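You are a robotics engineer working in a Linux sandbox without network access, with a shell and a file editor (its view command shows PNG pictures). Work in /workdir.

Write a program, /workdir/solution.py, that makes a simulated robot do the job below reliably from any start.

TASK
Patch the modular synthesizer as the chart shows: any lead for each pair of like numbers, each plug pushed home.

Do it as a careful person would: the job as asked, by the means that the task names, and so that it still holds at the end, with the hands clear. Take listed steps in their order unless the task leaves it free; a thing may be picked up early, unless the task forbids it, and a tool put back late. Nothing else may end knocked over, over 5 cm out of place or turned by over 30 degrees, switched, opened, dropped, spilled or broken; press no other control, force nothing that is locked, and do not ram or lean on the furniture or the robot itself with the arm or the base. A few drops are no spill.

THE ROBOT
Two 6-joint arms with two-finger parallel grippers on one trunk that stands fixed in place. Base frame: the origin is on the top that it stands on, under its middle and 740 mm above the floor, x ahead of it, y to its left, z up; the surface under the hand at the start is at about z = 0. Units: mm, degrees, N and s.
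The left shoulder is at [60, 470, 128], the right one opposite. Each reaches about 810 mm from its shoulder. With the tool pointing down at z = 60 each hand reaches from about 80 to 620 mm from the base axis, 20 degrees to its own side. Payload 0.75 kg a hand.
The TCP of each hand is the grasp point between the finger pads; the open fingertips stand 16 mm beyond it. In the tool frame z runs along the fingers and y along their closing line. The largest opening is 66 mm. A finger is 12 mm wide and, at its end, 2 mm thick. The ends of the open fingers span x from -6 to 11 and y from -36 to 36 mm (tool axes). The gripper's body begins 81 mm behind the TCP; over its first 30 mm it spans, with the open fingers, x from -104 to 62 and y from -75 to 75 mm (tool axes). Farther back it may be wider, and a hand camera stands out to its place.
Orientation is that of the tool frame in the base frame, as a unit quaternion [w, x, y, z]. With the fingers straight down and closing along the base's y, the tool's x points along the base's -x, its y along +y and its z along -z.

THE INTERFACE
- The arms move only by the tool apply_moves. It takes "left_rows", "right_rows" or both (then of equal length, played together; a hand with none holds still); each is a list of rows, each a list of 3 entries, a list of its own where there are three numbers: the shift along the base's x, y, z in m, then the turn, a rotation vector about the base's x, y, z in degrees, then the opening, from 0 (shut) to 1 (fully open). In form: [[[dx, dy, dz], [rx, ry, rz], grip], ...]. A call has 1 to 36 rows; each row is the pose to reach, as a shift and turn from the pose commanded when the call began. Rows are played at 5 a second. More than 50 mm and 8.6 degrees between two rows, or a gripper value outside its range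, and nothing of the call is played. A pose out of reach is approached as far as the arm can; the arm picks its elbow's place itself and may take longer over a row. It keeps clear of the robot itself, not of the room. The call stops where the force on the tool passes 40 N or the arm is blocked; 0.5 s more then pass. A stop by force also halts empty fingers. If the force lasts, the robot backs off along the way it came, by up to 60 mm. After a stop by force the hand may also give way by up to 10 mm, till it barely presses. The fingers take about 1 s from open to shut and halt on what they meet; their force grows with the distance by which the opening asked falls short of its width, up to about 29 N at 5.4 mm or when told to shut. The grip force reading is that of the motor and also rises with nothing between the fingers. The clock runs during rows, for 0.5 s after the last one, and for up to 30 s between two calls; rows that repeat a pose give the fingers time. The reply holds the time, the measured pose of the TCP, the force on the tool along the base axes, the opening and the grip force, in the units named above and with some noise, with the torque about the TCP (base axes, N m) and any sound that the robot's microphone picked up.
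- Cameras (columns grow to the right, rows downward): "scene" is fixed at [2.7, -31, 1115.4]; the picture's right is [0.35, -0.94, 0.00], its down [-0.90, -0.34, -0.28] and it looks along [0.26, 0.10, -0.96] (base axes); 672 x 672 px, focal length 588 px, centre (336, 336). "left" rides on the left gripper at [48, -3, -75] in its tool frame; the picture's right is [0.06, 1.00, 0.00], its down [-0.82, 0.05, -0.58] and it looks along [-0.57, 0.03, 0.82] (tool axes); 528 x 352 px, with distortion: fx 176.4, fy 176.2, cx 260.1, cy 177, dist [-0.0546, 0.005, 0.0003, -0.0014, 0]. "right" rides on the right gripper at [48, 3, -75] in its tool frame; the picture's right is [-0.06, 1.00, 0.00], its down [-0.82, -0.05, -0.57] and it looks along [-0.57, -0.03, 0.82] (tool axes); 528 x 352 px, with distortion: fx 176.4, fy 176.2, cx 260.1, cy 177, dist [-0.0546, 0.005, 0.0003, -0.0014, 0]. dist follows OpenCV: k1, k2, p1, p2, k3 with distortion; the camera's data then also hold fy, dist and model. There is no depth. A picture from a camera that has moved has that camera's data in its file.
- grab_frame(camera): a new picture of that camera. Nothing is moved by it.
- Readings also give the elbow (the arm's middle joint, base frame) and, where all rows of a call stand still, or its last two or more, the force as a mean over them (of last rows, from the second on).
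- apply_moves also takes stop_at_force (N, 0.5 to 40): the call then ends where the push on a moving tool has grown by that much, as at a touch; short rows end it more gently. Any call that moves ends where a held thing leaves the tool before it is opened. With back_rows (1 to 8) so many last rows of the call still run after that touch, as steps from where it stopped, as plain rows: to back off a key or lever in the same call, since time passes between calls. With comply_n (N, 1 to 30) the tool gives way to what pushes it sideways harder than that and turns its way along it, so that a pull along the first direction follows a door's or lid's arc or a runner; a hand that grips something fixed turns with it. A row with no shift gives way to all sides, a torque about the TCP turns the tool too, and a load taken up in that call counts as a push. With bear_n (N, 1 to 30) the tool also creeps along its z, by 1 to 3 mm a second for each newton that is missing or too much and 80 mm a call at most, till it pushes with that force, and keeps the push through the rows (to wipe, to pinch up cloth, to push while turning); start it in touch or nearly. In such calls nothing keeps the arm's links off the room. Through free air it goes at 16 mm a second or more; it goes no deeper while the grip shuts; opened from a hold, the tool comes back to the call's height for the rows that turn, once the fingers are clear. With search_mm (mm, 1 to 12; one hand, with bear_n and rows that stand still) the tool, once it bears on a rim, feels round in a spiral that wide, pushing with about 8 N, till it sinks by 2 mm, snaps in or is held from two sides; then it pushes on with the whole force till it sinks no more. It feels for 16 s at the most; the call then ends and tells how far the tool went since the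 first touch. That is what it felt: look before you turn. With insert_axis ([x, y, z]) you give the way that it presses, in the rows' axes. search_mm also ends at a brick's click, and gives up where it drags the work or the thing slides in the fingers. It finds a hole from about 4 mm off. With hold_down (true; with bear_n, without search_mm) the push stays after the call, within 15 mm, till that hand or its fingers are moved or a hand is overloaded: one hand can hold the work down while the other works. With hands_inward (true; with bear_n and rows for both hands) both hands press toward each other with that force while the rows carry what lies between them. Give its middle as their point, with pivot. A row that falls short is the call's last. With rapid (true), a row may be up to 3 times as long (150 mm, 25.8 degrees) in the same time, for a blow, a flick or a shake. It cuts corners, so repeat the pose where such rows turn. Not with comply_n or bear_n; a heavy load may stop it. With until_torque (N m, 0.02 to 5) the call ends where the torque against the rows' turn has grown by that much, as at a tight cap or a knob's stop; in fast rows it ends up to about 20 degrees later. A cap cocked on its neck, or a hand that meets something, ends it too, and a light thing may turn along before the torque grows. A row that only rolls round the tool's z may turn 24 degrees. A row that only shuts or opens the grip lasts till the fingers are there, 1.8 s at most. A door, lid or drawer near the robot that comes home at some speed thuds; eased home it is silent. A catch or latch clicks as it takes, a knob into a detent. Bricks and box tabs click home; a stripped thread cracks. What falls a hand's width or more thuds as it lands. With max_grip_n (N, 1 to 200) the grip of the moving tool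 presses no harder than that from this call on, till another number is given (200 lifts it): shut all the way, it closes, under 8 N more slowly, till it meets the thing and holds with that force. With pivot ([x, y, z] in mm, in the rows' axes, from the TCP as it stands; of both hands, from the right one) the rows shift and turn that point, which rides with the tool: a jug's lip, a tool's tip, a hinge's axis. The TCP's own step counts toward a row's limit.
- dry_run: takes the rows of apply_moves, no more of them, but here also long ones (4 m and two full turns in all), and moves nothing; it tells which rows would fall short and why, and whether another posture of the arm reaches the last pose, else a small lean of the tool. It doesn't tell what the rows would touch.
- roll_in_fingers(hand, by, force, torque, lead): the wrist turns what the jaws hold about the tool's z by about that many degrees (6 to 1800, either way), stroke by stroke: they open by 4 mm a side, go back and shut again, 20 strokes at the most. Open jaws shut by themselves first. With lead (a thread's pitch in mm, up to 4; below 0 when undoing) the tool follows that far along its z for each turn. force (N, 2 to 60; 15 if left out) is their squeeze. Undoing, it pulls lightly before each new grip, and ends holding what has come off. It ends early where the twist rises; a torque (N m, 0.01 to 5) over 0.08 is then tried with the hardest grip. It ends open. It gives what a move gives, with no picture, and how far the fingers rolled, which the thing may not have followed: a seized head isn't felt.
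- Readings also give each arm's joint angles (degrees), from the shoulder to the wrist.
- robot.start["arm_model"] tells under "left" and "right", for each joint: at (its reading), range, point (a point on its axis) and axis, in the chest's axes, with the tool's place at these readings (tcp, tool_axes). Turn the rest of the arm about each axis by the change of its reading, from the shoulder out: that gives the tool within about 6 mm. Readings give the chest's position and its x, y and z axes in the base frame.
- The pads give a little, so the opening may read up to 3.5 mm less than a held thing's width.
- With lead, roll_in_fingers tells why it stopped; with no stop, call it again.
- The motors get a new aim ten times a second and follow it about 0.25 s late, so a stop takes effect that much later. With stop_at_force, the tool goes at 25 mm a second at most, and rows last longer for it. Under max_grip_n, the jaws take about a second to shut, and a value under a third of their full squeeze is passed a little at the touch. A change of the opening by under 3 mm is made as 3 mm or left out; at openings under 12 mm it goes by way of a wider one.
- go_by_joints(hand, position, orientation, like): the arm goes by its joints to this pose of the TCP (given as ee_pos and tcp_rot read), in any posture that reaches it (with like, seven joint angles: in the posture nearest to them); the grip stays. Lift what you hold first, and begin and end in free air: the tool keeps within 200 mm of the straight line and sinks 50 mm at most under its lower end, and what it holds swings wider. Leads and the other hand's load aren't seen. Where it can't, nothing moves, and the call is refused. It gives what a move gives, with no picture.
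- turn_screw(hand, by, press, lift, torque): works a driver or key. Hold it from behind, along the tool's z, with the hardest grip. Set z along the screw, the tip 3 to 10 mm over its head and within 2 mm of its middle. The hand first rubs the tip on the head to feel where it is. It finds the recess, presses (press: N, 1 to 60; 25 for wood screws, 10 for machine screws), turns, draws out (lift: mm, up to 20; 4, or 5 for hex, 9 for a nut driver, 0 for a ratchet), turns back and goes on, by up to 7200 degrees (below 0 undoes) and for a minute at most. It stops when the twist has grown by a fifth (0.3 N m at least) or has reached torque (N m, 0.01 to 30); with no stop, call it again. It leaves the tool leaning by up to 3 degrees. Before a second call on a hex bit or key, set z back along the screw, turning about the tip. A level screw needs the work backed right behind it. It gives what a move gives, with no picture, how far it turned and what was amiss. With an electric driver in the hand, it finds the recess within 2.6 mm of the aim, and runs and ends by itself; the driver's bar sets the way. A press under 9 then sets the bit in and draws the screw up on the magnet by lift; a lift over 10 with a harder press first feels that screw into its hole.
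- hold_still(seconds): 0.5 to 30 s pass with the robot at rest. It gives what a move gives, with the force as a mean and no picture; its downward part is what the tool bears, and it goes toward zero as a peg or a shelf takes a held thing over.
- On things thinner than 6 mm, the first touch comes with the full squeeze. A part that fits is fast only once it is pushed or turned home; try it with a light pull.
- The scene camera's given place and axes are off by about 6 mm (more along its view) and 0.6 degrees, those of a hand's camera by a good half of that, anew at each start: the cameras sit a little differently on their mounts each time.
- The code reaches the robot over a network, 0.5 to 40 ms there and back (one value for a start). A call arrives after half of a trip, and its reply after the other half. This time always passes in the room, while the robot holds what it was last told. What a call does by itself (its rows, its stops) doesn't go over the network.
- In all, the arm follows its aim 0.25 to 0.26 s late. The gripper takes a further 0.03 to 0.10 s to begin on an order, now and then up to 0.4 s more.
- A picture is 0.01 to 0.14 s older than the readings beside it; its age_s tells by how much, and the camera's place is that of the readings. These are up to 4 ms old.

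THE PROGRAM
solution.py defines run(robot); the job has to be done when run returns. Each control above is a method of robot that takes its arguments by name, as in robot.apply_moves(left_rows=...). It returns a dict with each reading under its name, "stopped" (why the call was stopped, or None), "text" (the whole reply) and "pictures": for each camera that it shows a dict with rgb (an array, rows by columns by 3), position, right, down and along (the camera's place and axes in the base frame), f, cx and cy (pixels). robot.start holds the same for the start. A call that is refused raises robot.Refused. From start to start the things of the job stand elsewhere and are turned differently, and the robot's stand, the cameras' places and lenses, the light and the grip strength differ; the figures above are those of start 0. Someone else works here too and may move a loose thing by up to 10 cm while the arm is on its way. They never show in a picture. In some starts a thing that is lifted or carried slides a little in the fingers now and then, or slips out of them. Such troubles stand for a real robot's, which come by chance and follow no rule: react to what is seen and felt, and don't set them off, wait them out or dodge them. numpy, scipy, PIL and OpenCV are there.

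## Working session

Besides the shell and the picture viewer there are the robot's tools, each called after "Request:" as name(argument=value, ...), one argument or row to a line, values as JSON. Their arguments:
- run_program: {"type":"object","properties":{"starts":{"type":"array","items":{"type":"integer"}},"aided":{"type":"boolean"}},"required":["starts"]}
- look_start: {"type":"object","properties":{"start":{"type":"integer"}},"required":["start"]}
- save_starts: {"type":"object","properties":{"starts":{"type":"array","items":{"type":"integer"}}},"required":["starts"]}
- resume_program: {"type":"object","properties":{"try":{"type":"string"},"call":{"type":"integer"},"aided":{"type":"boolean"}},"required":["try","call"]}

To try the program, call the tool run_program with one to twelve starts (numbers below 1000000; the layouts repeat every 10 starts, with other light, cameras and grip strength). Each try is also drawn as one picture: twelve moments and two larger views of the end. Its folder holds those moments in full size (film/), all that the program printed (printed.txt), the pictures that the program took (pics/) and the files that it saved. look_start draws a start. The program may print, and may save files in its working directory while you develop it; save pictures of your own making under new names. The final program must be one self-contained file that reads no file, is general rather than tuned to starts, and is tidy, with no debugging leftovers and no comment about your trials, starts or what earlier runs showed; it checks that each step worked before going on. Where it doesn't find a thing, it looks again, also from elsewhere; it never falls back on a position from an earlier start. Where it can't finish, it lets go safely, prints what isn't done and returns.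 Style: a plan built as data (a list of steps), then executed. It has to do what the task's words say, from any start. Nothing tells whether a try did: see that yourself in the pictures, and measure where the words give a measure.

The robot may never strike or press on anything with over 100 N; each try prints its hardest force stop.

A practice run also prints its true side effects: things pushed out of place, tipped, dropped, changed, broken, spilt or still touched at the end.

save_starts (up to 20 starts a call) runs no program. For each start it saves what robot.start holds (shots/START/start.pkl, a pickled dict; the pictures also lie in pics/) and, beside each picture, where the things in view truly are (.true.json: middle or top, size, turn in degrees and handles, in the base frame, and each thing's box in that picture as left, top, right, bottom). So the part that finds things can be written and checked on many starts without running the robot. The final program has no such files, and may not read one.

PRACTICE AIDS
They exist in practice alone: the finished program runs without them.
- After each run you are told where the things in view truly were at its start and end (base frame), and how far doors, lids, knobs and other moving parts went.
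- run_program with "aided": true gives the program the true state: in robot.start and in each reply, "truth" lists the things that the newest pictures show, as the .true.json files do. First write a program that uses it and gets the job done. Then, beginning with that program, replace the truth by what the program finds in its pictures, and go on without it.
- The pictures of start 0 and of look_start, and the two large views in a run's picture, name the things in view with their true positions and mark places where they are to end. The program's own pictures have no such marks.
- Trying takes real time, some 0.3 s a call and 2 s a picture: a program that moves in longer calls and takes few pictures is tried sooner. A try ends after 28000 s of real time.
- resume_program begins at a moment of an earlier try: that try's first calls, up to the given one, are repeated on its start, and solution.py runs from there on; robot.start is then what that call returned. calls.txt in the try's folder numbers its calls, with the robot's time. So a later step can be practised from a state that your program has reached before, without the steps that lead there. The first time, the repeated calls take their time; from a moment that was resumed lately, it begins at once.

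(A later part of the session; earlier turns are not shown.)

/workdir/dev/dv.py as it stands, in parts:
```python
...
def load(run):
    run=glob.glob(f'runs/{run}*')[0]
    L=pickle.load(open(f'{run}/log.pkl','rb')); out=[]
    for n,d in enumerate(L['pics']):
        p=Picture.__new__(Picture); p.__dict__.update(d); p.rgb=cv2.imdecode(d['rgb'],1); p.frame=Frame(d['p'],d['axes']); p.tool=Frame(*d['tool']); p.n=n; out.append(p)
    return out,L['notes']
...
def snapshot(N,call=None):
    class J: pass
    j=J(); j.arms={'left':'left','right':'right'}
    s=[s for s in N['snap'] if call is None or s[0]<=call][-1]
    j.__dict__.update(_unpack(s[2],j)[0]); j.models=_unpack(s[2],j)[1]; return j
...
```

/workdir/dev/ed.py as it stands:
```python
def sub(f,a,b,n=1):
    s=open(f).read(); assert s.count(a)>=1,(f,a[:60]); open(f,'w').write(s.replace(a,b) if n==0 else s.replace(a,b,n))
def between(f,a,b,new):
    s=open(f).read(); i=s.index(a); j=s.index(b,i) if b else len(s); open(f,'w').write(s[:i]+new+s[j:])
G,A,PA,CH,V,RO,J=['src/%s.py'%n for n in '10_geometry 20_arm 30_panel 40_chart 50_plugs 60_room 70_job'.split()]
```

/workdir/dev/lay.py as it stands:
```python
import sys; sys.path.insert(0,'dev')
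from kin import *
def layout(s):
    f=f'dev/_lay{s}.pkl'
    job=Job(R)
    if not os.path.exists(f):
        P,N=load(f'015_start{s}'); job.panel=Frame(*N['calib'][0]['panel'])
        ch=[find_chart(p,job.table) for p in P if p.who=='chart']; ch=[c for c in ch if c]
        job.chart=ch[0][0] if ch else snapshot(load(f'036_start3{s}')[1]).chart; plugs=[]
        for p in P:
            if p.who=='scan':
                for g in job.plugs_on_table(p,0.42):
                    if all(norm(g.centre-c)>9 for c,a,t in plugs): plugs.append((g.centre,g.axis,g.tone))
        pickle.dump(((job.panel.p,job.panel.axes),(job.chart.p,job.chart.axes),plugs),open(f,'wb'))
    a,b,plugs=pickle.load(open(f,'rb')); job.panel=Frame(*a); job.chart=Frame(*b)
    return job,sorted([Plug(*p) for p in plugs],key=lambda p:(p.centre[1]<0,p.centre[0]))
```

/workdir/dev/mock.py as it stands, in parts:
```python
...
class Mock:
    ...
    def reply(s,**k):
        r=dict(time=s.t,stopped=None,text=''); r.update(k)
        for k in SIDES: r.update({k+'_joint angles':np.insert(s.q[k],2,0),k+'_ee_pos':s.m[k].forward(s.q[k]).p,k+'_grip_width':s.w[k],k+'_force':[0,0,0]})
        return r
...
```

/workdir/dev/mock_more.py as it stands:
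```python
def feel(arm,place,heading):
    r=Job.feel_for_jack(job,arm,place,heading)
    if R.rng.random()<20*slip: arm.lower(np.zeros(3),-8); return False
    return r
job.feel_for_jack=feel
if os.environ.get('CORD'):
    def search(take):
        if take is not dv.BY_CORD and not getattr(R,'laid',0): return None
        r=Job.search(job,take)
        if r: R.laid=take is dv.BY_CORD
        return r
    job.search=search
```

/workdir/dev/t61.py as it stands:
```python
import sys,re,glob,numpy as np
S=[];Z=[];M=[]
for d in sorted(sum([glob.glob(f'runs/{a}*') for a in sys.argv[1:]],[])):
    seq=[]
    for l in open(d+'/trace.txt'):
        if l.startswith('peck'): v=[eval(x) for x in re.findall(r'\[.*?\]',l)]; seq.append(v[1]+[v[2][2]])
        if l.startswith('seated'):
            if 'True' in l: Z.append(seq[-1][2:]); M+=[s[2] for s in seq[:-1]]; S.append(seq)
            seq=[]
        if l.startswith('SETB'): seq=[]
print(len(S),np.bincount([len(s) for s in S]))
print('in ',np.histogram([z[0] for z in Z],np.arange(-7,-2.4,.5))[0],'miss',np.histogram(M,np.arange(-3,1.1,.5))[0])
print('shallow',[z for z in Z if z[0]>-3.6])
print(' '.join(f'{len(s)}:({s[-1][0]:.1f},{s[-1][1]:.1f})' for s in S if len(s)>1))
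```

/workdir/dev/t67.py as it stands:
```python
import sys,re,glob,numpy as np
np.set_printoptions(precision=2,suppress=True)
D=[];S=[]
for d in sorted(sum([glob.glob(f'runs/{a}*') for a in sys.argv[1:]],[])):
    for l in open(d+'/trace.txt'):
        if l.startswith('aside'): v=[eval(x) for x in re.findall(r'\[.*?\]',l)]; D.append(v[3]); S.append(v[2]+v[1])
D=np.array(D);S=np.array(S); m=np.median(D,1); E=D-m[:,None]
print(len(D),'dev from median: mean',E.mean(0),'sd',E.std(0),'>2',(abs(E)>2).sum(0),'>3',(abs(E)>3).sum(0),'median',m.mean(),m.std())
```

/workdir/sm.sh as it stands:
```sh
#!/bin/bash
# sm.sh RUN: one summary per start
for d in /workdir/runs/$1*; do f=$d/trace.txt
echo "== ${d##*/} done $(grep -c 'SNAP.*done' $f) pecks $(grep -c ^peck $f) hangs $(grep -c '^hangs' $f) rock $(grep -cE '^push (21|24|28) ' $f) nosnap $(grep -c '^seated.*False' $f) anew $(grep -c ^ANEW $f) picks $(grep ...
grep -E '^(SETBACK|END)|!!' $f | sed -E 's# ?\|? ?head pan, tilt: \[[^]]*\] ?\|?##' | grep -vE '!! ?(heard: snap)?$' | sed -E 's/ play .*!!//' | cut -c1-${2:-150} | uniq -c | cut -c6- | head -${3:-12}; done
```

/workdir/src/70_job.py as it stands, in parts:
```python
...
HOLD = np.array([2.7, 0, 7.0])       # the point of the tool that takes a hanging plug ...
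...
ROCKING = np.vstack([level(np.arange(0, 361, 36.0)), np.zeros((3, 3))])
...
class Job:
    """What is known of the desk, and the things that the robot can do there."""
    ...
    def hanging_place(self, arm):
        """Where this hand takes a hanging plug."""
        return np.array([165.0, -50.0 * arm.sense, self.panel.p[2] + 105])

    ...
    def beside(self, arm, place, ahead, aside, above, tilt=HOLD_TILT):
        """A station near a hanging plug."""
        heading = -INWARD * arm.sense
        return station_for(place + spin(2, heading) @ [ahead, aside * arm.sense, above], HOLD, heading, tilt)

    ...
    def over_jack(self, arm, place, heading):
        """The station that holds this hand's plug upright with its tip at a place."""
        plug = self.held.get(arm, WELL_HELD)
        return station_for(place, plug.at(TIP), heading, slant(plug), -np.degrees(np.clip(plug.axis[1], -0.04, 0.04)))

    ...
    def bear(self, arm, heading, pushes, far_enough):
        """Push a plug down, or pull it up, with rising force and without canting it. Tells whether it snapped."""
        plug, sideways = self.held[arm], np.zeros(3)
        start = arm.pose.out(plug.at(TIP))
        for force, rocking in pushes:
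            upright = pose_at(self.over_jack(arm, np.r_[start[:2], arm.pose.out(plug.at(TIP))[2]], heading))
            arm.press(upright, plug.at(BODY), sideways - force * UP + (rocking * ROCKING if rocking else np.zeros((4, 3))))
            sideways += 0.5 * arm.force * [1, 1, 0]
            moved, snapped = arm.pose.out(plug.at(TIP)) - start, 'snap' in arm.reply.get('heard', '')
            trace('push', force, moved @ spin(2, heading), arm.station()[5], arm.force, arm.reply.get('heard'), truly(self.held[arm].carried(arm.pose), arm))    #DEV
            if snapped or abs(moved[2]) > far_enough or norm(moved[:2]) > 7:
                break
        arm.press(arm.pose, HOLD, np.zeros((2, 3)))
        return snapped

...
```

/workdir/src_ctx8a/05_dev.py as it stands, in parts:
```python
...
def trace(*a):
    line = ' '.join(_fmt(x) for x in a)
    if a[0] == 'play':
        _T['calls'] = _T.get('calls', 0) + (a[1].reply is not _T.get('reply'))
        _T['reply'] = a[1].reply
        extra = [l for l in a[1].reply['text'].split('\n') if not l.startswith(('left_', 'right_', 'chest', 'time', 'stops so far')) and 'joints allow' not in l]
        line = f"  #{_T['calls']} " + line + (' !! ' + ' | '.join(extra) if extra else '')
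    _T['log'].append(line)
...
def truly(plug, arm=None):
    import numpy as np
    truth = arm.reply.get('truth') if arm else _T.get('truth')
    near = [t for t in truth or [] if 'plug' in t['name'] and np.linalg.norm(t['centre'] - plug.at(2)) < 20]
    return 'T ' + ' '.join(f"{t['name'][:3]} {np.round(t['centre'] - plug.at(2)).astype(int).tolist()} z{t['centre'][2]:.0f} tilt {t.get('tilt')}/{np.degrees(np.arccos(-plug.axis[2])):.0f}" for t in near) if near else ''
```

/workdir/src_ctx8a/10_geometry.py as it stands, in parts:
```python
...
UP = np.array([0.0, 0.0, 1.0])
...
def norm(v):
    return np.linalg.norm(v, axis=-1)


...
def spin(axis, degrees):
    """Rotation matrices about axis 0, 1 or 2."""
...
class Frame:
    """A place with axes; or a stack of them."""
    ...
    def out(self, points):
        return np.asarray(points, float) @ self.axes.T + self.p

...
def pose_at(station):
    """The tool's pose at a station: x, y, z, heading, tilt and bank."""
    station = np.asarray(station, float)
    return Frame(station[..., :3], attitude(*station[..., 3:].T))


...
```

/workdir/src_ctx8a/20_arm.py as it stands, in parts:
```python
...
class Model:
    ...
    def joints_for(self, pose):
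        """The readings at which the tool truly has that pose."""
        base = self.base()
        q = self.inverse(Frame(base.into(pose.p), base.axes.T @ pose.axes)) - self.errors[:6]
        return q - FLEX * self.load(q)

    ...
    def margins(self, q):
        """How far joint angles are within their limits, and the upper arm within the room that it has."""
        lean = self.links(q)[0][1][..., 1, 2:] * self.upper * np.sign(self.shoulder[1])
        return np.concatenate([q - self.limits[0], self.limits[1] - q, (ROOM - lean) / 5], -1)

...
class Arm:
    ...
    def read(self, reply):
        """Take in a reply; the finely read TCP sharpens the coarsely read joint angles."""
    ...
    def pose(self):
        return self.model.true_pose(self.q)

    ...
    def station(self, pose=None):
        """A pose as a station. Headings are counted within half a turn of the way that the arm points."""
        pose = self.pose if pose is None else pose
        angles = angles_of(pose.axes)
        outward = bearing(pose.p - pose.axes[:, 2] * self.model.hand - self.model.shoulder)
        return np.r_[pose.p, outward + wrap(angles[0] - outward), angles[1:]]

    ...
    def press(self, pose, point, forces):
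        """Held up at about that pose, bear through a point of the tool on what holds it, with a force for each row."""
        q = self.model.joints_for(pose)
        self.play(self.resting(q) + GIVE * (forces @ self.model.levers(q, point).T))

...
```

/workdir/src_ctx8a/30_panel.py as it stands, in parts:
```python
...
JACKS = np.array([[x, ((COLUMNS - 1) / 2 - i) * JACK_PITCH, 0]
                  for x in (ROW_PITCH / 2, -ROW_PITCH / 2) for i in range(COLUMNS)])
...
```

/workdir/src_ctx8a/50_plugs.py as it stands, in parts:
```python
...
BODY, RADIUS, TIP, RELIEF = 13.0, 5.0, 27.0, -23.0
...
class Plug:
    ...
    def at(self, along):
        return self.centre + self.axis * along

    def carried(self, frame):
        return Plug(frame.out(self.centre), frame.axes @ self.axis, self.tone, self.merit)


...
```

Request:
run_program(
  starts=[54,55,63,68,70,71,72,74,77,78],
)

```text
start 54: the program ran to its end; ended at 1688 s after 1268 calls; force stops 0; side effects: none; picture: runs/044_start54/film.png
truly, at the start (base frame, mm): red patch lead middle [176.0, 303.0, -2.0]; red plug middle [108.0, 219.0, -1.0], turned 163.0 degrees; red plug middle [133.0, 208.0, -2.0], turned 165.0 degrees; orange patch lead middle [245.0, 349.0, -4.0]; orange plug middle [259.0, 249.0, -2.0], turned 3.0 degrees; orange plug middle [294.0, 243.0, -2.0], turned 31.0 degrees; yellow patch lead middle [369.0, 346.0, -4.0]; yellow plug middle [357.0, 238.0, -2.0], turned 2.0 degrees; yellow plug middle [383.0, 237.0, -2.0], turned 2.0 degrees; green patch lead middle [403.0, 391.0, -4.0]; green plug middle [416.0, 288.0, -2.0], turned -13.0 degrees; green plug middle [451.0, 286.0, -2.0], turned -167.0 degrees; blue patch lead middle [561.0, 351.0, -5.0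]; blue plug middle [536.0, 244.0, -2.0], turned 81.0 degrees; blue plug middle [569.0, 241.0, -2.0], turned 21.0 degrees; purple patch lead middle [193.0, -331.0, -5.0]
truly, at the end (base frame, mm): red patch lead middle [241.0, 45.0, 65.0]; red plug middle [284.0, 51.0, 53.0], turned -22.0 degrees; red plug middle [278.0, 19.0, 54.0], turned 27.0 degrees; orange patch lead middle [299.0, 78.0, 130.0]; orange plug middle [263.0, 153.0, 53.0], turned -28.0 degrees; orange plug middle [239.0, 27.0, 54.0], turned 104.0 degrees; yellow patch lead middle [233.0, 1.0, 104.0]; yellow plug middle [210.0, -130.0, 54.0], turned -142.0 degrees; yellow plug middle [257.0, 121.0, 54.0], turned 155.0 degrees; green patch lead middle [322.0, -94.0, 84.0]; green plug middle [261.0, -75.0, 53.0], turned 162.0 degrees; green plug middle [255.0, -107.0, 54.0], turned -115.0 degrees; blue patch lead middle [283.0, -100.0, 96.0]; blue plug middle [221.0, -68.0, 54.0], turned 159.0 degrees; blue plug middle [216.0, -99.0, 53.0], turned -138.0 degrees; purple patch lead middle [332.0, -10.0, 88.0]

start 55: the program ran to its end; ended at 1717 s after 1302 calls; force stops 0; side effects: none; picture: runs/044_start55/film.png
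truly, at the start (base frame, mm): red patch lead middle [275.0, 324.0, 0.0]; red plug middle [205.0, 239.0, 1.0], turned -32.0 degrees; red plug middle [234.0, 222.0, 1.0], turned -32.0 degrees; orange patch lead middle [295.0, 316.0, 4.0]; orange plug middle [301.0, 205.0, 1.0], turned 3.0 degrees; orange plug middle [337.0, 223.0, 1.0], turned 30.0 degrees; yellow patch lead middle [438.0, 326.0, 1.0]; yellow plug middle [369.0, 236.0, 1.0], turned 149.0 degrees; yellow plug middle [402.0, 225.0, 1.0], turned 148.0 degrees; green patch lead middle [473.0, 342.0, 4.0]; green plug middle [441.0, 237.0, 2.0], turned 178.0 degrees; green plug middle [476.0, 233.0, 1.0], turned 176.0 degrees; blue patch lead middle [506.0, 346.0, 1.0]; blue plug middle [506.0, 239.0, 1.0], turned 14.0 degrees; blue plug middle [547.0, 240.0, 1.0], turned 13.0 degrees; purple patch lead middle [189.0, -370.0, 0.0]
truly, at the end (base frame, mm): red patch lead middle [316.0, 38.0, 77.0]; red plug middle [255.0, 30.0, 57.0], turned -161.0 degrees; red plug middle [262.0, -1.0, 57.0], turned -104.0 degrees; orange patch lead middle [289.0, 76.0, 92.0]; orange plug middle [210.0, 54.0, 57.0], turned 165.0 degrees; orange plug middle [243.0, 93.0, 57.0], turned 14.0 degrees; yellow patch lead middle [305.0, 111.0, 84.0]; yellow plug middle [236.0, 124.0, 57.0], turned 178.0 degrees; yellow plug middle [249.0, 62.0, 57.0], turned -88.0 degrees; green patch lead middle [313.0, -81.0, 129.0]; green plug middle [293.0, -158.0, 58.0], turned 0.0 degrees; green plug middle [229.0, -40.0, 57.0], turned 173.0 degrees; blue patch lead middle [208.0, -40.0, 106.0]; blue plug middle [254.0, -166.0, 57.0], turned -86.0 degrees; blue plug middle [204.0, 85.0, 57.0], turned -166.0 degrees; purple patch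 lead middle [318.0, -20.0, 70.0]

start 63: the program ran to its end; ended at 1479 s after 1239 calls; force stops 0; side effects: none; picture: runs/044_start63/film.png
truly, at the start (base frame, mm): red patch lead middle [153.0, 302.0, -4.0]; red plug middle [82.0, 218.0, -1.0], turned 121.0 degrees; red plug middle [110.0, 201.0, -1.0], turned -9.0 degrees; orange patch lead middle [278.0, 376.0, -4.0]; orange plug middle [273.0, 266.0, -1.0], turned 21.0 degrees; orange plug middle [306.0, 269.0, -1.0], turned 35.0 degrees; yellow patch lead middle [373.0, 409.0, -4.0]; yellow plug middle [348.0, 301.0, -1.0], turned 11.0 degrees; yellow plug middle [381.0, 299.0, -1.0], turned 25.0 degrees; green patch lead middle [435.0, 364.0, -4.0]; green plug middle [422.0, 255.0, -1.0], turned 161.0 degrees; green plug middle [455.0, 256.0, -1.0], turned 163.0 degrees; blue patch lead middle [523.0, 398.0, -4.0]; blue plug middle [489.0, 293.0, -1.0], turned 77.0 degrees; blue plug middle [522.0, 288.0, -1.0], turned 17.0 degrees; purple patch lead middle [105.0, -288.0, -4.0]
truly, at the end (base frame, mm): red patch lead middle [337.0, 46.0, 83.0]; red plug middle [280.0, 80.0, 55.0], turned 170.0 degrees; red plug middle [270.0, 50.0, 56.0], turned -165.0 degrees; orange patch lead middle [317.0, -10.0, 83.0]; orange plug middle [259.0, 19.0, 55.0], turned 150.0 degrees; orange plug middle [249.0, -11.0, 55.0], turned -123.0 degrees; yellow patch lead middle [332.0, 98.0, 93.0]; yellow plug middle [301.0, 140.0, 55.0], turned 164.0 degrees; yellow plug middle [253.0, 123.0, 55.0], turned -135.0 degrees; green patch lead middle [259.0, -64.0, 94.0]; green plug middle [200.0, -28.0, 55.0], turned 149.0 degrees; green plug middle [190.0, -58.0, 55.0], turned -140.0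 degrees; blue patch lead middle [290.0, 30.0, 93.0]; blue plug middle [243.0, 93.0, 55.0], turned 147.0 degrees; blue plug middle [211.0, 2.0, 55.0], turned -131.0 degrees; purple patch lead middle [257.0, 17.0, 106.0]

start 68: the program ran to its end; ended at 1602 s after 1198 calls; force stops 0; side effects: none; picture: runs/044_start68/film.png
truly, at the start (base frame, mm): red patch lead middle [213.0, 331.0, -1.0]; red plug middle [138.0, 251.0, 2.0], turned 118.0 degrees; orange patch lead middle [362.0, 405.0, -1.0]; orange plug middle [317.0, 304.0, 2.0], turned -1.0 degrees; orange plug middle [349.0, 296.0, 2.0], turned 14.0 degrees; yellow patch lead middle [416.0, 390.0, -1.0]; yellow plug middle [389.0, 284.0, 2.0], turned 9.0 degrees; yellow plug middle [422.0, 281.0, 2.0], turned 24.0 degrees; green patch lead middle [496.0, 271.0, -1.0]; green plug middle [414.0, 198.0, 2.0], turned 119.0 degrees; green plug middle [439.0, 177.0, 2.0], turned 122.0 degrees; blue patch lead middle [603.0, 383.0, -1.0]; blue plug middle [585.0, 274.0, 2.0], turned 85.0 degrees; blue plug middle [618.0, 274.0, 2.0], turned 25.0 degrees; purple patch lead middle [100.0, -256.0, -1.0]; purple plug middle [108.0, -146.0, 2.0], turned -3.0 degrees
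truly, at the end (base frame, mm): red patch lead middle [332.0, 64.0, 85.0]; red plug middle [271.0, 89.0, 58.0], turned 165.0 degrees; red plug middle [266.0, 58.0, 58.0], turned -149.0 degrees; orange patch lead middle [345.0, 146.0, 87.0]; orange plug middle [285.0, 184.0, 58.0], turned 162.0 degrees; orange plug middle [275.0, 121.0, 58.0], turned -131.0 degrees; yellow patch lead middle [317.0, 115.0, 93.0]; yellow plug middle [280.0, 153.0, 58.0], turned 158.0 degrees; yellow plug middle [236.0, 127.0, 58.0], turned -111.0 degrees; green patch lead middle [290.0, 38.0, 94.0]; green plug middle [231.0, 95.0, 58.0], turned 175.0 degrees; green plug middle [217.0, 0.0, 58.0], turned -157.0 degrees; blue patch lead middle [300.0, 122.0, 98.0]; blue plug middle [245.0, 190.0, 59.0], turned 179.0 degrees; blue plug middle [226.0, 63.0, 58.0], turned -137.0 degrees; purple patch lead middle [323.0, 3.0, 85.0]

start 70: the program ran to its end; ended at 1289 s after 1036 calls; force stops 0; side effects: none; picture: runs/044_start70/film.png
truly, at the start (base frame, mm): red patch lead middle [206.0, 391.0, 3.0]; red plug middle [173.0, 282.0, 4.0], turned 168.0 degrees; red plug middle [206.0, 285.0, 4.0], turned 167.0 degrees; orange patch lead middle [245.0, 397.0, 2.0]; orange plug middle [247.0, 290.0, 4.0], turned 39.0 degrees; orange plug middle [277.0, 289.0, 4.0], turned -178.0 degrees; yellow patch lead middle [315.0, 416.0, 2.0]; yellow plug middle [311.0, 306.0, 4.0], turned 21.0 degrees; yellow plug middle [343.0, 310.0, 4.0], turned 36.0 degrees; green patch lead middle [374.0, 411.0, 2.0]; green plug middle [371.0, 301.0, 4.0], turned 160.0 degrees; green plug middle [404.0, 305.0, 4.0], turned 172.0 degrees; blue patch lead middle [512.0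, 447.0, 2.0]; blue plug middle [474.0, 344.0, 4.0], turned 74.0 degrees; blue plug middle [507.0, 337.0, 4.0], turned 14.0 degrees; purple patch lead middle [209.0, -331.0, 2.0]
truly, at the end (base frame, mm): red patch lead middle [300.0, 76.0, 85.0]; red plug middle [235.0, 66.0, 60.0], turned -176.0 degrees; red plug middle [247.0, 36.0, 60.0], turned -114.0 degrees; orange patch lead middle [270.0, 150.0, 90.0]; orange plug middle [197.0, 155.0, 60.0], turned -164.0 degrees; orange plug middle [222.0, 96.0, 60.0], turned -126.0 degrees; yellow patch lead middle [263.0, 106.0, 97.0]; yellow plug middle [210.0, 125.0, 60.0], turned -165.0 degrees; yellow plug middle [185.0, 80.0, 60.0], turned -117.0 degrees; green patch lead middle [317.0, -24.0, 108.0]; green plug middle [222.0, -9.0, 60.0], turned -165.0 degrees; green plug middle [309.0, -111.0, 62.0], turned -93.0 degrees; blue patch lead middle [274.0, 36.0, 100.0]; blue plug middle [198.0, 50.0, 60.0], turned -163.0 degrees; blue plug middle [235.0, -38.0, 60.0], turned -93.0 degrees; purple patch lead middle [314.0, 35.0, 97.0]

start 71: the program ran to its end; ended at 1260 s after 1032 calls; force stops 0; side effects: none; picture: runs/044_start71/film.png
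truly, at the start (base frame, mm): red patch lead middle [284.0, 354.0, 0.0]; red plug middle [252.0, 249.0, 3.0], turned 145.0 degrees; red plug middle [285.0, 244.0, 3.0], turned 15.0 degrees; orange patch lead middle [352.0, 374.0, 0.0]; orange plug middle [327.0, 266.0, 3.0], turned 10.0 degrees; orange plug middle [360.0, 264.0, 3.0], turned 25.0 degrees; yellow patch lead middle [398.0, 331.0, 0.0]; yellow plug middle [390.0, 221.0, 3.0], turned 19.0 degrees; yellow plug middle [423.0, 223.0, 3.0], turned 34.0 degrees; green patch lead middle [485.0, 343.0, 0.0]; green plug middle [462.0, 235.0, 3.0], turned 155.0 degrees; green plug middle [495.0, 233.0, 3.0], turned 158.0 degrees; blue patch lead middle [601.0, 336.0, 0.0]; blue plug middle [573.0, 230.0, 3.0], turned 80.0 degrees; blue plug middle [605.0, 226.0, 3.0], turned 19.0 degrees; purple patch lead middle [261.0, -398.0, 2.0]
truly, at the end (base frame, mm): red patch lead middle [333.0, 8.0, 87.0]; red plug middle [275.0, 40.0, 59.0], turned 156.0 degrees; red plug middle [267.0, 9.0, 59.0], turned -142.0 degrees; orange patch lead middle [356.0, 84.0, 89.0]; orange plug middle [301.0, 133.0, 59.0], turned 154.0 degrees; orange plug middle [284.0, 71.0, 59.0], turned -147.0 degrees; yellow patch lead middle [324.0, 57.0, 95.0]; yellow plug middle [293.0, 102.0, 60.0], turned 154.0 degrees; yellow plug middle [246.0, 82.0, 59.0], turned -139.0 degrees; green patch lead middle [262.0, -106.0, 99.0]; green plug middle [202.0, -72.0, 59.0], turned 153.0 degrees; green plug middle [193.0, -103.0, 59.0], turned -135.0 degrees; blue patch lead middle [308.0, 67.0, 101.0]; blue plug middle [263.0, 143.0, 59.0], turned 167.0 degrees; blue plug middle [228.0, 20.0, 59.0], turned -147.0 degrees; purple patch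 lead middle [317.0, -52.0, 88.0]

start 72: the program ran to its end; ended at 1394 s after 1097 calls; force stops 0; side effects: none; picture: runs/044_start72/film.png
truly, at the start (base frame, mm): red patch lead middle [214.0, 218.0, -7.0]; red plug middle [186.0, 123.0, -5.0], turned 67.0 degrees; red plug middle [215.0, 108.0, -5.0], turned 116.0 degrees; orange patch lead middle [249.0, 351.0, -7.0]; orange plug middle [233.0, 242.0, -5.0], turned 6.0 degrees; orange plug middle [266.0, 242.0, -5.0], turned 38.0 degrees; yellow patch lead middle [328.0, 351.0, -7.0]; yellow plug middle [324.0, 241.0, -5.0], turned 21.0 degrees; yellow plug middle [357.0, 245.0, -5.0], turned 36.0 degrees; green patch lead middle [397.0, 396.0, -7.0]; green plug middle [400.0, 286.0, -5.0], turned 169.0 degrees; green plug middle [433.0, 292.0, -5.0], turned 172.0 degrees; blue patch lead middle [513.0, 391.0, -7.0]; blue plug middle [518.0, 282.0, -5.0], turned 96.0 degrees; blue plug middle [550.0, 288.0, -5.0], turned 36.0 degrees; purple patch lead middle [266.0, -293.0, -7.0]
truly, at the end (base frame, mm): red patch lead middle [377.0, 79.0, 78.0]; red plug middle [325.0, 60.0, 51.0], turned -154.0 degrees; red plug middle [327.0, 28.0, 51.0], turned -93.0 degrees; orange patch lead middle [398.0, -18.0, 87.0]; orange plug middle [330.0, -4.0, 51.0], turned -175.0 degrees; orange plug middle [333.0, -36.0, 51.0], turned -142.0 degrees; yellow patch lead middle [365.0, 92.0, 93.0]; yellow plug middle [319.0, 124.0, 51.0], turned -171.0 degrees; yellow plug middle [282.0, 89.0, 51.0], turned -131.0 degrees; green patch lead middle [374.0, -47.0, 95.0]; green plug middle [290.0, -7.0, 51.0], turned -178.0 degrees; green plug middle [341.0, -131.0, 51.0], turned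 -103.0 degrees; blue patch lead middle [363.0, -73.0, 99.0]; blue plug middle [295.0, -71.0, 51.0], turned -169.0 degrees; blue plug middle [298.0, -103.0, 51.0], turned -122.0 degrees; purple patch lead middle [403.0, -79.0, 86.0]

start 74: the program ran to its end; ended at 1262 s after 1027 calls; force stops 0; side effects: none; picture: runs/044_start74/film.png
truly, at the start (base frame, mm): red patch lead middle [176.0, 303.0, -2.0]; red plug middle [108.0, 219.0, -1.0], turned 163.0 degrees; orange patch lead middle [245.0, 349.0, -4.0]; orange plug middle [259.0, 249.0, -2.0], turned 3.0 degrees; orange plug middle [294.0, 243.0, -3.0], turned 31.0 degrees; yellow patch lead middle [369.0, 346.0, -4.0]; yellow plug middle [357.0, 238.0, -3.0], turned 2.0 degrees; yellow plug middle [383.0, 237.0, -3.0], turned 2.0 degrees; green patch lead middle [403.0, 391.0, -5.0]; green plug middle [416.0, 288.0, -2.0], turned -13.0 degrees; green plug middle [451.0, 286.0, -3.0], turned -167.0 degrees; blue patch lead middle [561.0, 351.0, -5.0]; blue plug middle [536.0, 244.0, -3.0], turned 81.0 degrees; blue plug middle [569.0, 241.0, -3.0], turned 21.0 degrees; purple patch lead middle [193.0, -331.0, -5.0]; purple plug middle [172.0, -223.0, -3.0], turned 12.0 degrees
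truly, at the end (base frame, mm): red patch lead middle [337.0, 22.0, 71.0]; red plug middle [284.0, 51.0, 53.0], turned -8.0 degrees; red plug middle [279.0, 19.0, 53.0], turned -83.0 degrees; orange patch lead middle [295.0, -12.0, 107.0]; orange plug middle [227.0, -36.0, 53.0], turned -86.0 degrees; orange plug middle [245.0, 58.0, 53.0], turned 159.0 degrees; yellow patch lead middle [332.0, 78.0, 81.0]; yellow plug middle [296.0, 114.0, 53.0], turned 165.0 degrees; yellow plug middle [251.0, 89.0, 53.0], turned -109.0 degrees; green patch lead middle [360.0, 111.0, 79.0]; green plug middle [302.0, 145.0, 53.0], turned 173.0 degrees; green plug middle [290.0, 82.0, 53.0], turned -102.0 degrees; blue patch lead middle [314.0, 81.0, 93.0]; blue plug middle [263.0, 152.0, 53.0], turned 168.0 degrees; blue plug middle [239.0, 27.0, 53.0], turned -136.0 degrees; purple patch lead middle [333.0, -15.0, 94.0]

start 77: the program ran to its end; ended at 1418 s after 1085 calls; force stops 0; side effects: none; picture: runs/044_start77/film.png
truly, at the start (base frame, mm): red patch lead middle [218.0, 350.0, -3.0]; red plug middle [154.0, 256.0, -1.0], turned 150.0 degrees; red plug middle [187.0, 248.0, -1.0], turned 150.0 degrees; orange patch lead middle [261.0, 328.0, -3.0]; orange plug middle [260.0, 216.0, -1.0], turned -178.0 degrees; orange plug middle [290.0, 225.0, -1.0], turned -172.0 degrees; yellow patch lead middle [364.0, 360.0, -3.0]; yellow plug middle [357.0, 249.0, -1.0], turned -176.0 degrees; yellow plug middle [386.0, 255.0, -1.0], turned -176.0 degrees; green patch lead middle [409.0, 360.0, -2.0]; green plug middle [424.0, 254.0, -1.0], turned -167.0 degrees; green plug middle [455.0, 258.0, -1.0], turned -162.0 degrees; blue patch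 lead middle [568.0, 382.0, -4.0]; blue plug middle [500.0, 295.0, -1.0], turned 56.0 degrees; blue plug middle [529.0, 279.0, -1.0], turned -4.0 degrees; purple patch lead middle [218.0, -327.0, -4.0]
truly, at the end (base frame, mm): red patch lead middle [393.0, 20.0, 84.0]; red plug middle [326.0, 22.0, 54.0], turned -176.0 degrees; red plug middle [332.0, -9.0, 54.0], turned -123.0 degrees; orange patch lead middle [338.0, -38.0, 106.0]; orange plug middle [275.0, 78.0, 54.0], turned -166.0 degrees; orange plug middle [323.0, -174.0, 55.0], turned -121.0 degrees; yellow patch lead middle [376.0, 103.0, 82.0]; yellow plug middle [308.0, 117.0, 55.0], turned -179.0 degrees; yellow plug middle [320.0, 54.0, 56.0], turned -92.0 degrees; green patch lead middle [385.0, -85.0, 97.0]; green plug middle [362.0, -166.0, 55.0], turned 56.0 degrees; green plug middle [299.0, -48.0, 54.0], turned 3.0 degrees; blue patch lead middle [377.0, -108.0, 88.0]; blue plug middle [310.0, -111.0, 55.0], turned 176.0 degrees; blue plug middle [317.0, -142.0, 55.0], turned -87.0 degrees; purple patch lead middle [406.0, -43.0, 87.0]

start 78: the program ran to its end; ended at 1510 s after 1140 calls; force stops 0; side effects: none; picture: runs/044_start78/film.png
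truly, at the start (base frame, mm): red patch lead middle [213.0, 331.0, -4.0]; red plug middle [138.0, 251.0, -1.0], turned 118.0 degrees; red plug middle [165.0, 232.0, -1.0], turned -12.0 degrees; orange patch lead middle [362.0, 405.0, -4.0]; orange plug middle [317.0, 304.0, -1.0], turned -1.0 degrees; orange plug middle [349.0, 296.0, -1.0], turned 14.0 degrees; yellow patch lead middle [416.0, 390.0, -4.0]; yellow plug middle [389.0, 284.0, -1.0], turned 9.0 degrees; yellow plug middle [422.0, 281.0, -1.0], turned 24.0 degrees; green patch lead middle [496.0, 271.0, -4.0]; green plug middle [414.0, 198.0, -1.0], turned 119.0 degrees; green plug middle [439.0, 177.0, -1.0], turned 122.0 degrees; blue patch lead middle [603.0, 383.0, -4.0]; blue plug middle [585.0, 274.0, -1.0], turned 85.0 degrees; blue plug middle [618.0, 274.0, -1.0], turned 25.0 degrees; purple patch lead middle [100.0, -256.0, -4.0]
truly, at the end (base frame, mm): red patch lead middle [333.0, 65.0, 83.0]; red plug middle [271.0, 89.0, 55.0], turned 175.0 degrees; red plug middle [266.0, 58.0, 54.0], turned -156.0 degrees; orange patch lead middle [345.0, 148.0, 85.0]; orange plug middle [285.0, 184.0, 56.0], turned 169.0 degrees; orange plug middle [275.0, 121.0, 54.0], turned -135.0 degrees; yellow patch lead middle [318.0, 116.0, 92.0]; yellow plug middle [280.0, 153.0, 56.0], turned 169.0 degrees; yellow plug middle [236.0, 127.0, 54.0], turned -122.0 degrees; green patch lead middle [295.0, -32.0, 91.0]; green plug middle [222.0, 32.0, 54.0], turned 173.0 degrees; green plug middle [243.0, -101.0, 56.0], turned -140.0 degrees; blue patch lead middle [299.0, 121.0, 98.0]; blue plug middle [245.0, 190.0, 54.0], turned 169.0 degrees; blue plug middle [226.0, 63.0, 54.0], turned -133.0 degrees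; purple patch lead middle [324.0, 2.0, 83.0]
```

```bash
cd /workdir && ./sm.sh 044 100 5; python3 dev/t67.py 044; python3 dev/t61.py 044 | head -2; for a in "70 9" "78 0" "78 1" "78 9" "77 2"; do set -- $a; echo "== $a"; grep -E '^(peck|push|seated)' runs/044_start$1/trace.txt | grep -B5 "^seated $2 " | tac | sed '/^peck/q' | tac | tr -d ' ' | cut -c1-90; done
```

```text
== 044_start54 done 10 pecks 24 hangs 10 rock 4 nosnap 0 anew 0 picks 13 noway 0
 1 SETBACK take_other_end 9 the right arm does not reach
== 044_start55 done 10 pecks 22 hangs 12 rock 3 nosnap 0 anew 1 picks 13 noway 0
== 044_start63 done 10 pecks 26 hangs 10 rock 4 nosnap 0 anew 0 picks 16 noway 0
 1   #245 right hand out of reach, approached as far as the arm can: row 17 (row 17: the arm would meet
 1   #350 right hand out of reach, approached as far as the arm can: row 17 (row 17: the arm would meet
 1   #471 right hand out of reach, approached as far as the arm can: row 17 (row 17: the arm would meet
 1   #1009 right hand out of reach, approached as far as the arm can: row 17 (row 17: the arm would mee
 1   #1067 right hand out of reach, approached as far as the arm can: row 17 (row 17: the arm would mee
== 044_start68 done 10 pecks 23 hangs 11 rock 8 nosnap 0 anew 0 picks 12 noway 0
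== 044_start70 done 10 pecks 20 hangs 11 rock 9 nosnap 0 anew 0 picks 11 noway 0
 1 SETBACK take_other_end 3 the right arm does not reach
 1 SETBACK take_other_end 8 the left arm does not reach
== 044_start71 done 10 pecks 23 hangs 11 rock 5 nosnap 0 anew 0 picks 10 noway 0
 1 SETBACK take_other_end 9 the left arm does not reach
== 044_start72 done 10 pecks 25 hangs 10 rock 5 nosnap 0 anew 0 picks 10 noway 0
== 044_start74 done 10 pecks 22 hangs 11 rock 8 nosnap 0 anew 0 picks 11 noway 0
 1   #69 heard: thud
== 044_start77 done 10 pecks 21 hangs 12 rock 3 nosnap 0 anew 1 picks 10 noway 0
== 044_start78 done 10 pecks 21 hangs 13 rock 6 nosnap 0 anew 0 picks 11 noway 0
204 dev from median: mean [-0.25  0.11  0.12] sd [0.53 0.6  0.47] >2 [1 3 1] >3 [0 2 1] median -0.7978431372549021 2.075805833344492
200 [  0 179  15   6]
in  [  2   6  11  40 130   7   4   0   0] miss [ 0  2 10  5  7  3  0  0]
== 70 9
peck[0.0,0.0][0.75,0.03,-4.82][0.5,-2.0,2.0]
push10[-1.03,-0.03,-4.11]-0.52[1.04,3.1,5.85]None
push19[-0.85,0.28,-9.33]-0.38[3.66,4.46,12.64]snap
seated9True
== 78 0
peck[0.0,0.0][0.34,-0.1,-4.92][-1.3,2.0,6.7]
push10[-0.29,-0.22,-3.22]0.43[3.9,-4.91,6.39]None
push19[-0.35,-0.21,-4.98]0.04[1.37,-2.06,16.38]None
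push21[-0.34,-0.23,-8.32]0.35[2.67,-1.47,16.05]snap
seated0True
== 78 1
peck[0.0,0.0][-0.52,0.25,-4.68][-1.0,2.4,5.2]
push10[-1.12,-0.31,-3.23]0.17[1.68,-3.38,6.28]None
push19[-1.07,-0.19,-5.86]0.07[-0.48,-0.14,17.94]None
push21[-0.56,-0.31,-9.53]0.00[2.2,-1.94,15.86]snap
seated1True
== 78 9
peck[0.0,0.0][0.2,-0.67,-5.29][-0.2,-2.6,3.6]
push10[0.03,0.26,-3.88]-0.26[2.77,4.82,5.9]None
push19[-0.05,0.47,-8.77]-0.18[3.06,3.93,12.81]snap
seated9True
== 77 2
peck[0.0,0.0][0.49,-1.02,-6.08][-0.8,-4.5,3.1]
push10[-0.85,0.09,-8.06]0.56[1.74,4.87,7.91]snap
seated2True
```

```bash
cd /workdir && cat > dev/t70.py <<'E'
import sys; sys.path.insert(0,'dev')
from dv import *
import collections
for d in sorted(glob.glob('runs/041*')):
    L=pickle.load(open(d+'/log.pkl','rb')); j=snapshot(L['notes']); Z={}
    for p in L['pics']:
        for t in p['truth'] or []:
            if 'plug' in t['name']:
                c=np.array(t['centre']); k=norm((j.panel.out(JACKS)-c)[:,:2]).argmin()
                if norm((j.panel.out(JACKS[k])-c)[:2])<12 and 0<c[2]-j.panel.p[2]<16 and p['who']=='search': Z[k]=c[2]; last=t
    print(d[14:],' '.join(f'{Z.get(k,0):g}' for k in range(20)))
print(last)
E
python3 dev/t70.py
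```

```text
40 56 56 56 56 56 0 0 0 0 56 0 0 56 56 0 56 56 0 0 0
41 59 59 59 59 59 0 0 0 0 0 59 0 59 0 59 0 0 59 59 0
42 60 0 60 60 60 60 60 60 60 0 0 0 0 0 0 0 0 60 60 0
43 0 60 0 60 60 60 60 0 0 60 0 0 60 60 0 60 60 0 0 0
44 52 52 52 52 52 0 0 0 0 52 0 0 52 0 0 52 0 0 0 0
45 54 53 53 53 53 53 53 0 0 53 0 0 53 0 0 53 0 53 53 0
46 59 59 59 59 59 60 59 59 59 0 0 0 59 59 0 0 59 0 0 0
47 54 0 54 54 54 54 54 54 54 0 0 0 0 54 0 0 54 54 54 0
48 59 59 58 58 58 0 58 0 0 58 58 0 58 0 58 58 0 0 0 0
49 0 57 0 57 57 57 57 57 0 0 57 0 57 57 57 0 57 0 0 0
{'name': 'purple plug', 'centre': [312.0, -79.0, 57.0], 'size': [10.0, 10.0, 50.0], 'yaw': -115.0, 'tilt': 0, 'foot_top_z': [32.0, 82.0]}
```

```bash
cd /workdir && cat > dev/t71.py <<'E'
import sys,re,glob,numpy as np
for d in sorted(sum([glob.glob(f'runs/{a}*') for a in sys.argv[1:]],[])):
    out={}
    for l in open(d+'/trace.txt'):
        if l.startswith('peck'): z=eval(re.findall(r'\[.*?\]',l)[1])[2]; seq=[]
        if l.startswith('push'): v=[eval(x) for x in re.findall(r'\[.*?\]',l)[:2]]; seq.append((z+v[0][2],v[1][2],'snap' in l))
        if l.startswith('seated'):
            k=[s[2] for s in seq].index(True) if 'True' in l else -1
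            out[int(l.split()[1])]='>'.join(f'{-s[0]:.1f}/{s[1]:.0f}' for s in seq[k:])
    print(d[14:],' '.join(f'{k}:{out[k]}' for k in sorted(out)))
E
python3 dev/t71.py 044_start78 044_start70 044_start77 041_start45 041_start48
```

```text
45 0:13.8/13 1:14.1/20 2:14.9/21 3:14.7/17 4:15.3/19 5:14.8/7 6:15.3/14 7:16.1/23 8:15.0/21 9:14.8/19 10:15.1/10 12:15.1/17 13:14.6/18 14:15.1/18 15:15.3/18 16:14.6/19 17:14.8/20 18:14.8/16
48 0:13.3/11 1:13.7/17 2:14.6/22 3:14.4/17 4:15.4/18 5:14.8/18 6:15.3/20 7:14.7/19 8:14.8/14 9:14.9/19 10:14.9/16 11:15.2/14 12:14.7/21 13:14.8/21 14:14.7/9 15:14.8/17 16:14.4/18 17:14.7/18 18:13.8/16 19:14.2/14
70 0:15.3/19 1:14.9/21 2:15.0/21 3:15.0/22 4:15.2/19 5:14.8/20 6:15.3/15 7:13.7/8 8:14.7/13 9:14.2/13 10:15.1/16 11:14.7/23 12:14.7/18 13:14.9/22 14:15.6/14 15:15.2/19 16:16.3/17 17:14.6/22 18:15.6/15 19:15.0/16
77 0:14.2/17 1:13.2/20 2:14.1/8 3:15.2/19 4:14.9/20 5:15.2/21 6:14.6/17 7:15.2/22 8:14.6/13 9:14.1/16 10:14.8/20 11:14.8/15 12:14.9/19 13:14.8/20 14:15.2/19 15:15.3/21 16:14.4/17 17:15.0/20 18:14.6/19 19:14.6/17
78 0:13.2/16 1:14.2/16 2:15.4/21 3:14.4/15 4:15.2/20 5:14.8/17 6:15.8/22 7:15.1/20 8:15.2/21 9:14.1/13 10:15.2/11 11:14.4/17 12:14.9/23 13:14.3/17 14:15.3/18 15:14.9/16 16:15.0/19 17:14.8/18 18:14.6/16 19:14.1/16
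```

```bash
cd /workdir && python3 - <<'E'
exec(open('dev/ed.py').read())
between(J,'        plug, sideways = self.held[arm], np.zeros(3)','        arm.press(arm.pose, HOLD','''        def push(force, rocking):
            upright = pose_at(self.over_jack(arm, np.r_[start[:2], arm.pose.out(plug.at(TIP))[2]], heading))
            arm.press(upright, plug.at(BODY), sideways - force * UP + (rocking * ROCKING if rocking else np.zeros((4, 3))))
            sideways[:2] += 0.5 * arm.force[:2]
            trace('push', force, (arm.pose.out(plug.at(TIP)) - start) @ spin(2, heading), arm.station()[5], arm.force, arm.reply.get('heard'), truly(self.held[arm].carried(arm.pose), arm))    #DEV
            return arm.pose.out(plug.at(TIP)) - start, 'snap' in arm.reply.get('heard', '')

        plug, sideways = self.held[arm], np.zeros(3)
        start = arm.pose.out(plug.at(TIP))
        for moved, snapped in itertools.starmap(push, pushes):
            if snapped or abs(moved[2]) > far_enough or norm(moved[:2]) > 7:
                break
        if snapped:
            push(*LAST_PUSH)
''')
sub(J,"PULLS = ","LAST_PUSH = (21, 4)    # a plug snaps a little before it is quite down\nPULLS = ")
E
for s in 54 70 71; do grep -B3 '^no route' runs/044_start$s/trace.txt | sed -E 's/ F \[.*//' | tr -d ' ' | cut -c1-200; done;  grep -B3 -A4 -m1 'would meet' runs/044_start63/trace.txt | sed -E 's/ F \[.*\] w / w /; s/head pan.*//; s/ t=[0-9.]+//' | tr -s ' ' | cut -c1-300; grep -E '^ *(23[89]|24[0-8])\b' runs/044_start63/calls.txt | cut -c1-200
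```

```text
hanging0.270.360.46
#1183playrightt=1588.0at[179.5,73.0,199.1,60.1,65.8,-0.1]
#1184playrightt=1592.3at[139.4,6.2,200.3,60.0,66.0,0.2]
norouteright[[139.4,6.15,200.31,59.97,66.0,0.23],[138.02,3.26,255.67,60.0,53.0,0.0]]
hanging0.050.110.12
#405playrightt=480.5at[176.9,72.0,210.0,60.4,66.3,-0.2]
#406playrightt=484.8at[139.2,6.0,203.3,59.8,65.9,0.3]
norouteright[[139.17,6.02,203.27,59.8,65.86,0.3],[138.02,3.26,263.54,60.0,53.0,0.0]]
--
hangs[-8.09,4.32,3.96][0.63,-2.09]3.340.39
#870playleftt=1082.7at[175.2,-70.9,205.1,-60.2,66.1,0.0]
#871playleftt=1087.1at[138.9,-8.7,207.6,-59.9,65.9,-0.1]
norouteleft[[138.91,-8.67,207.55,-59.95,65.94,-0.07],[138.02,-3.26,263.54,-60.0,53.0,0.0]]
hangs[-10.64,4.47,-1.96][1.81,-1.96]5.430.20
#943playleftt=1162.5at[177.1,-72.7,205.5,-60.2,66.1,0.1]
#944playleftt=1166.9at[139.8,-7.2,203.8,-60.0,65.9,0.1]
norouteleft[[139.84,-7.23,203.84,-59.98,65.91,0.12],[138.02,-3.26,260.9,-60.0,53.0,0.0]]
 #237 play left at [256.3, 300.1, 234.4, -0.8, -0.0, 0.2] w 65.5 [-0.77, 1.02, 0.01, -0.0, -0.93, 0.0]
 #238 pic 64 right search
plugs [146.12, -189.31, 0.85] [174.1, -207.38, 0.82] [224.28, -232.5, 0.7] [258.04, -234.3, 0.62]
 #245 play right at [137.4, -215.6, 38.0, 241.0, -44.7, -18.8] w 65.8 [-1.29, 1.71, 1.5, 2.27, 1.26, -0.68] !! right hand out of reach, approached as far as the arm can: row 17 (row 17: the arm would meet the robot's body; short by 10.0 mm and 3.0 degrees)
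 #246 pic 65 right pick
pick 0.83 [145.01, -188.49, -2.24] [146.12, -189.31, -2.24] [238.03, -43.0, -20.0]
 #249 play right at [158.5, -220.5, 155.0, 9.5, -0.5, -0.5] w 65.8 [0.13, 0.05, -0.09, -0.58, -0.32, 0.15]
 #260 play right at [223.9, -261.8, 29.7, -95.3, -37.1, -0.3] w 65.8 [-0.24, 0.11, 1.1, 2.02, 0.16, -2.28]
238 305.3 s grab_frame
239 306.1 s dry_run
240 306.1 s dry_run
241 306.2 s dry_run
242 306.2 s dry_run
243 306.2 s dry_run
244 306.3 s dry_run
245 310.6 s apply_moves
246 314.5 s apply_moves
247 314.5 s grab_frame
248 314.7 s dry_run
```

```bash
cd /workdir && cat > dev/t72.py <<'E'
import sys; sys.path.insert(0,'dev')
from mock import *
R=Mock(0,0,0); job=Job(R); a,b=job.arms.values(); job.panel=Frame([250,0,56],np.eye(3)); rng=np.random.default_rng(0)
for back,above,tilt in [(46,70,53),(56,70,53),(80,60,53),(46,85,53),(70,50,53),(50,100,53),(50,100,65),(50,100,72),(60,100,65),(70,100,65),(70,100,72),(70,115,72),(60,85,65),(60,90,70),(80,95,70)]:
    out=[]
    for aside,up in ((0,0),(70,10)):
        ms=[]
        for i in range(60):
            a.model.errors[:6]=rng.normal(size=6)*[1.5,.5,.5,3,2.5,2.5]
            ms.append(np.nan_to_num(a.model.margins(a.model.joints_for(pose_at(job.beside(a,job.hanging_place(a),-back,aside,above+up,tilt)))),nan=-50))
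        m=np.min(ms,0); out.append((round(m.min()),int(m.argmin()),round(np.median(ms,0)[2])))
    print((back,above,tilt),out)
E
python3 dev/t72.py; cat > solution.py <<'E'
def run(robot):
    print(robot.start['text'][:700])
E
```

```text
(46, 70, 53) [(13, 12, 77), (7, 12, 82)]
(56, 70, 53) [(11, 12, 79), (6, 12, 84)]
(80, 60, 53) [(8, 12, 85), (2, 12, 89)]
(46, 85, 53) [(13, 12, 75), (6, 12, 79)]
(70, 50, 53) [(11, 12, 84), (4, 12, 89)]
(50, 100, 53) [(11, 12, 73), (6, 12, 78)]
(50, 100, 65) [(9, 12, 83), (3, 12, 88)]
(50, 100, 72) [(9, 12, 88), (2, 12, 93)]
(60, 100, 65) [(7, 12, 85), (1, 12, 89)]
(70, 100, 65) [(6, 12, 86), (-1, 12, 91)]
(70, 100, 72) [(6, 12, 91), (-1, 12, 96)]
(70, 115, 72) [(5, 12, 89), (-2, 12, 94)]
(60, 85, 65) [(9, 12, 87), (2, 12, 91)]
(60, 90, 70) [(8, 12, 89), (1, 12, 94)]
(80, 95, 70) [(5, 12, 92), (-4, 12, 97)]
```

Request:
resume_program(
  try="044_start63",
  call=244,
)

```text
start 63: the program ran to its end; ended at 306 s after 0 calls; force stops 0; side effects: none; picture: runs/045_start63/film.png
truly, at the start (base frame, mm): red patch lead middle [153.0, 302.0, -4.0]; red plug middle [82.0, 218.0, -1.0], turned 121.0 degrees; red plug middle [110.0, 201.0, -1.0], turned -9.0 degrees; orange patch lead middle [278.0, 376.0, -4.0]; orange plug middle [273.0, 266.0, -1.0], turned 21.0 degrees; orange plug middle [306.0, 269.0, -1.0], turned 35.0 degrees; yellow patch lead middle [373.0, 409.0, -4.0]; yellow plug middle [348.0, 301.0, -1.0], turned 11.0 degrees; yellow plug middle [381.0, 299.0, -1.0], turned 25.0 degrees; green patch lead middle [435.0, 364.0, -4.0]; green plug middle [422.0, 255.0, -1.0], turned 161.0 degrees; green plug middle [455.0, 256.0, -1.0], turned 163.0 degrees; blue patch lead middle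 [523.0, 398.0, -4.0]; blue plug middle [489.0, 293.0, -1.0], turned 77.0 degrees; blue plug middle [522.0, 288.0, -1.0], turned 17.0 degrees; purple patch lead middle [105.0, -288.0, -4.0]
truly, at the end (base frame, mm): red patch lead middle [339.0, 45.0, 92.0]; red plug middle [280.0, 80.0, 55.0], turned 166.0 degrees; red plug middle [270.0, 50.0, 56.0], turned -160.0 degrees; orange patch lead middle [318.0, -9.0, 88.0]; orange plug middle [259.0, 20.0, 55.0], turned 147.0 degrees; orange plug middle [249.0, -11.0, 55.0], turned -119.0 degrees; yellow patch lead middle [373.0, 409.0, -4.0]; yellow plug middle [348.0, 301.0, -1.0], turned 11.0 degrees; yellow plug middle [381.0, 299.0, -1.0], turned 146.0 degrees; green patch lead middle [435.0, 364.0, -4.0]; green plug middle [422.0, 255.0, -1.0], turned 161.0 degrees; green plug middle [455.0, 256.0, -1.0], turned 163.0 degrees; blue patch lead middle [523.0, 398.0, -4.0]; blue plug middle [489.0, 293.0, -1.0], turned 77.0 degrees; blue plug middle [522.0, 288.0, -1.0], turned 17.0 degrees; purple patch lead middle [105.0, -288.0, -4.0]
every row is in reach
```

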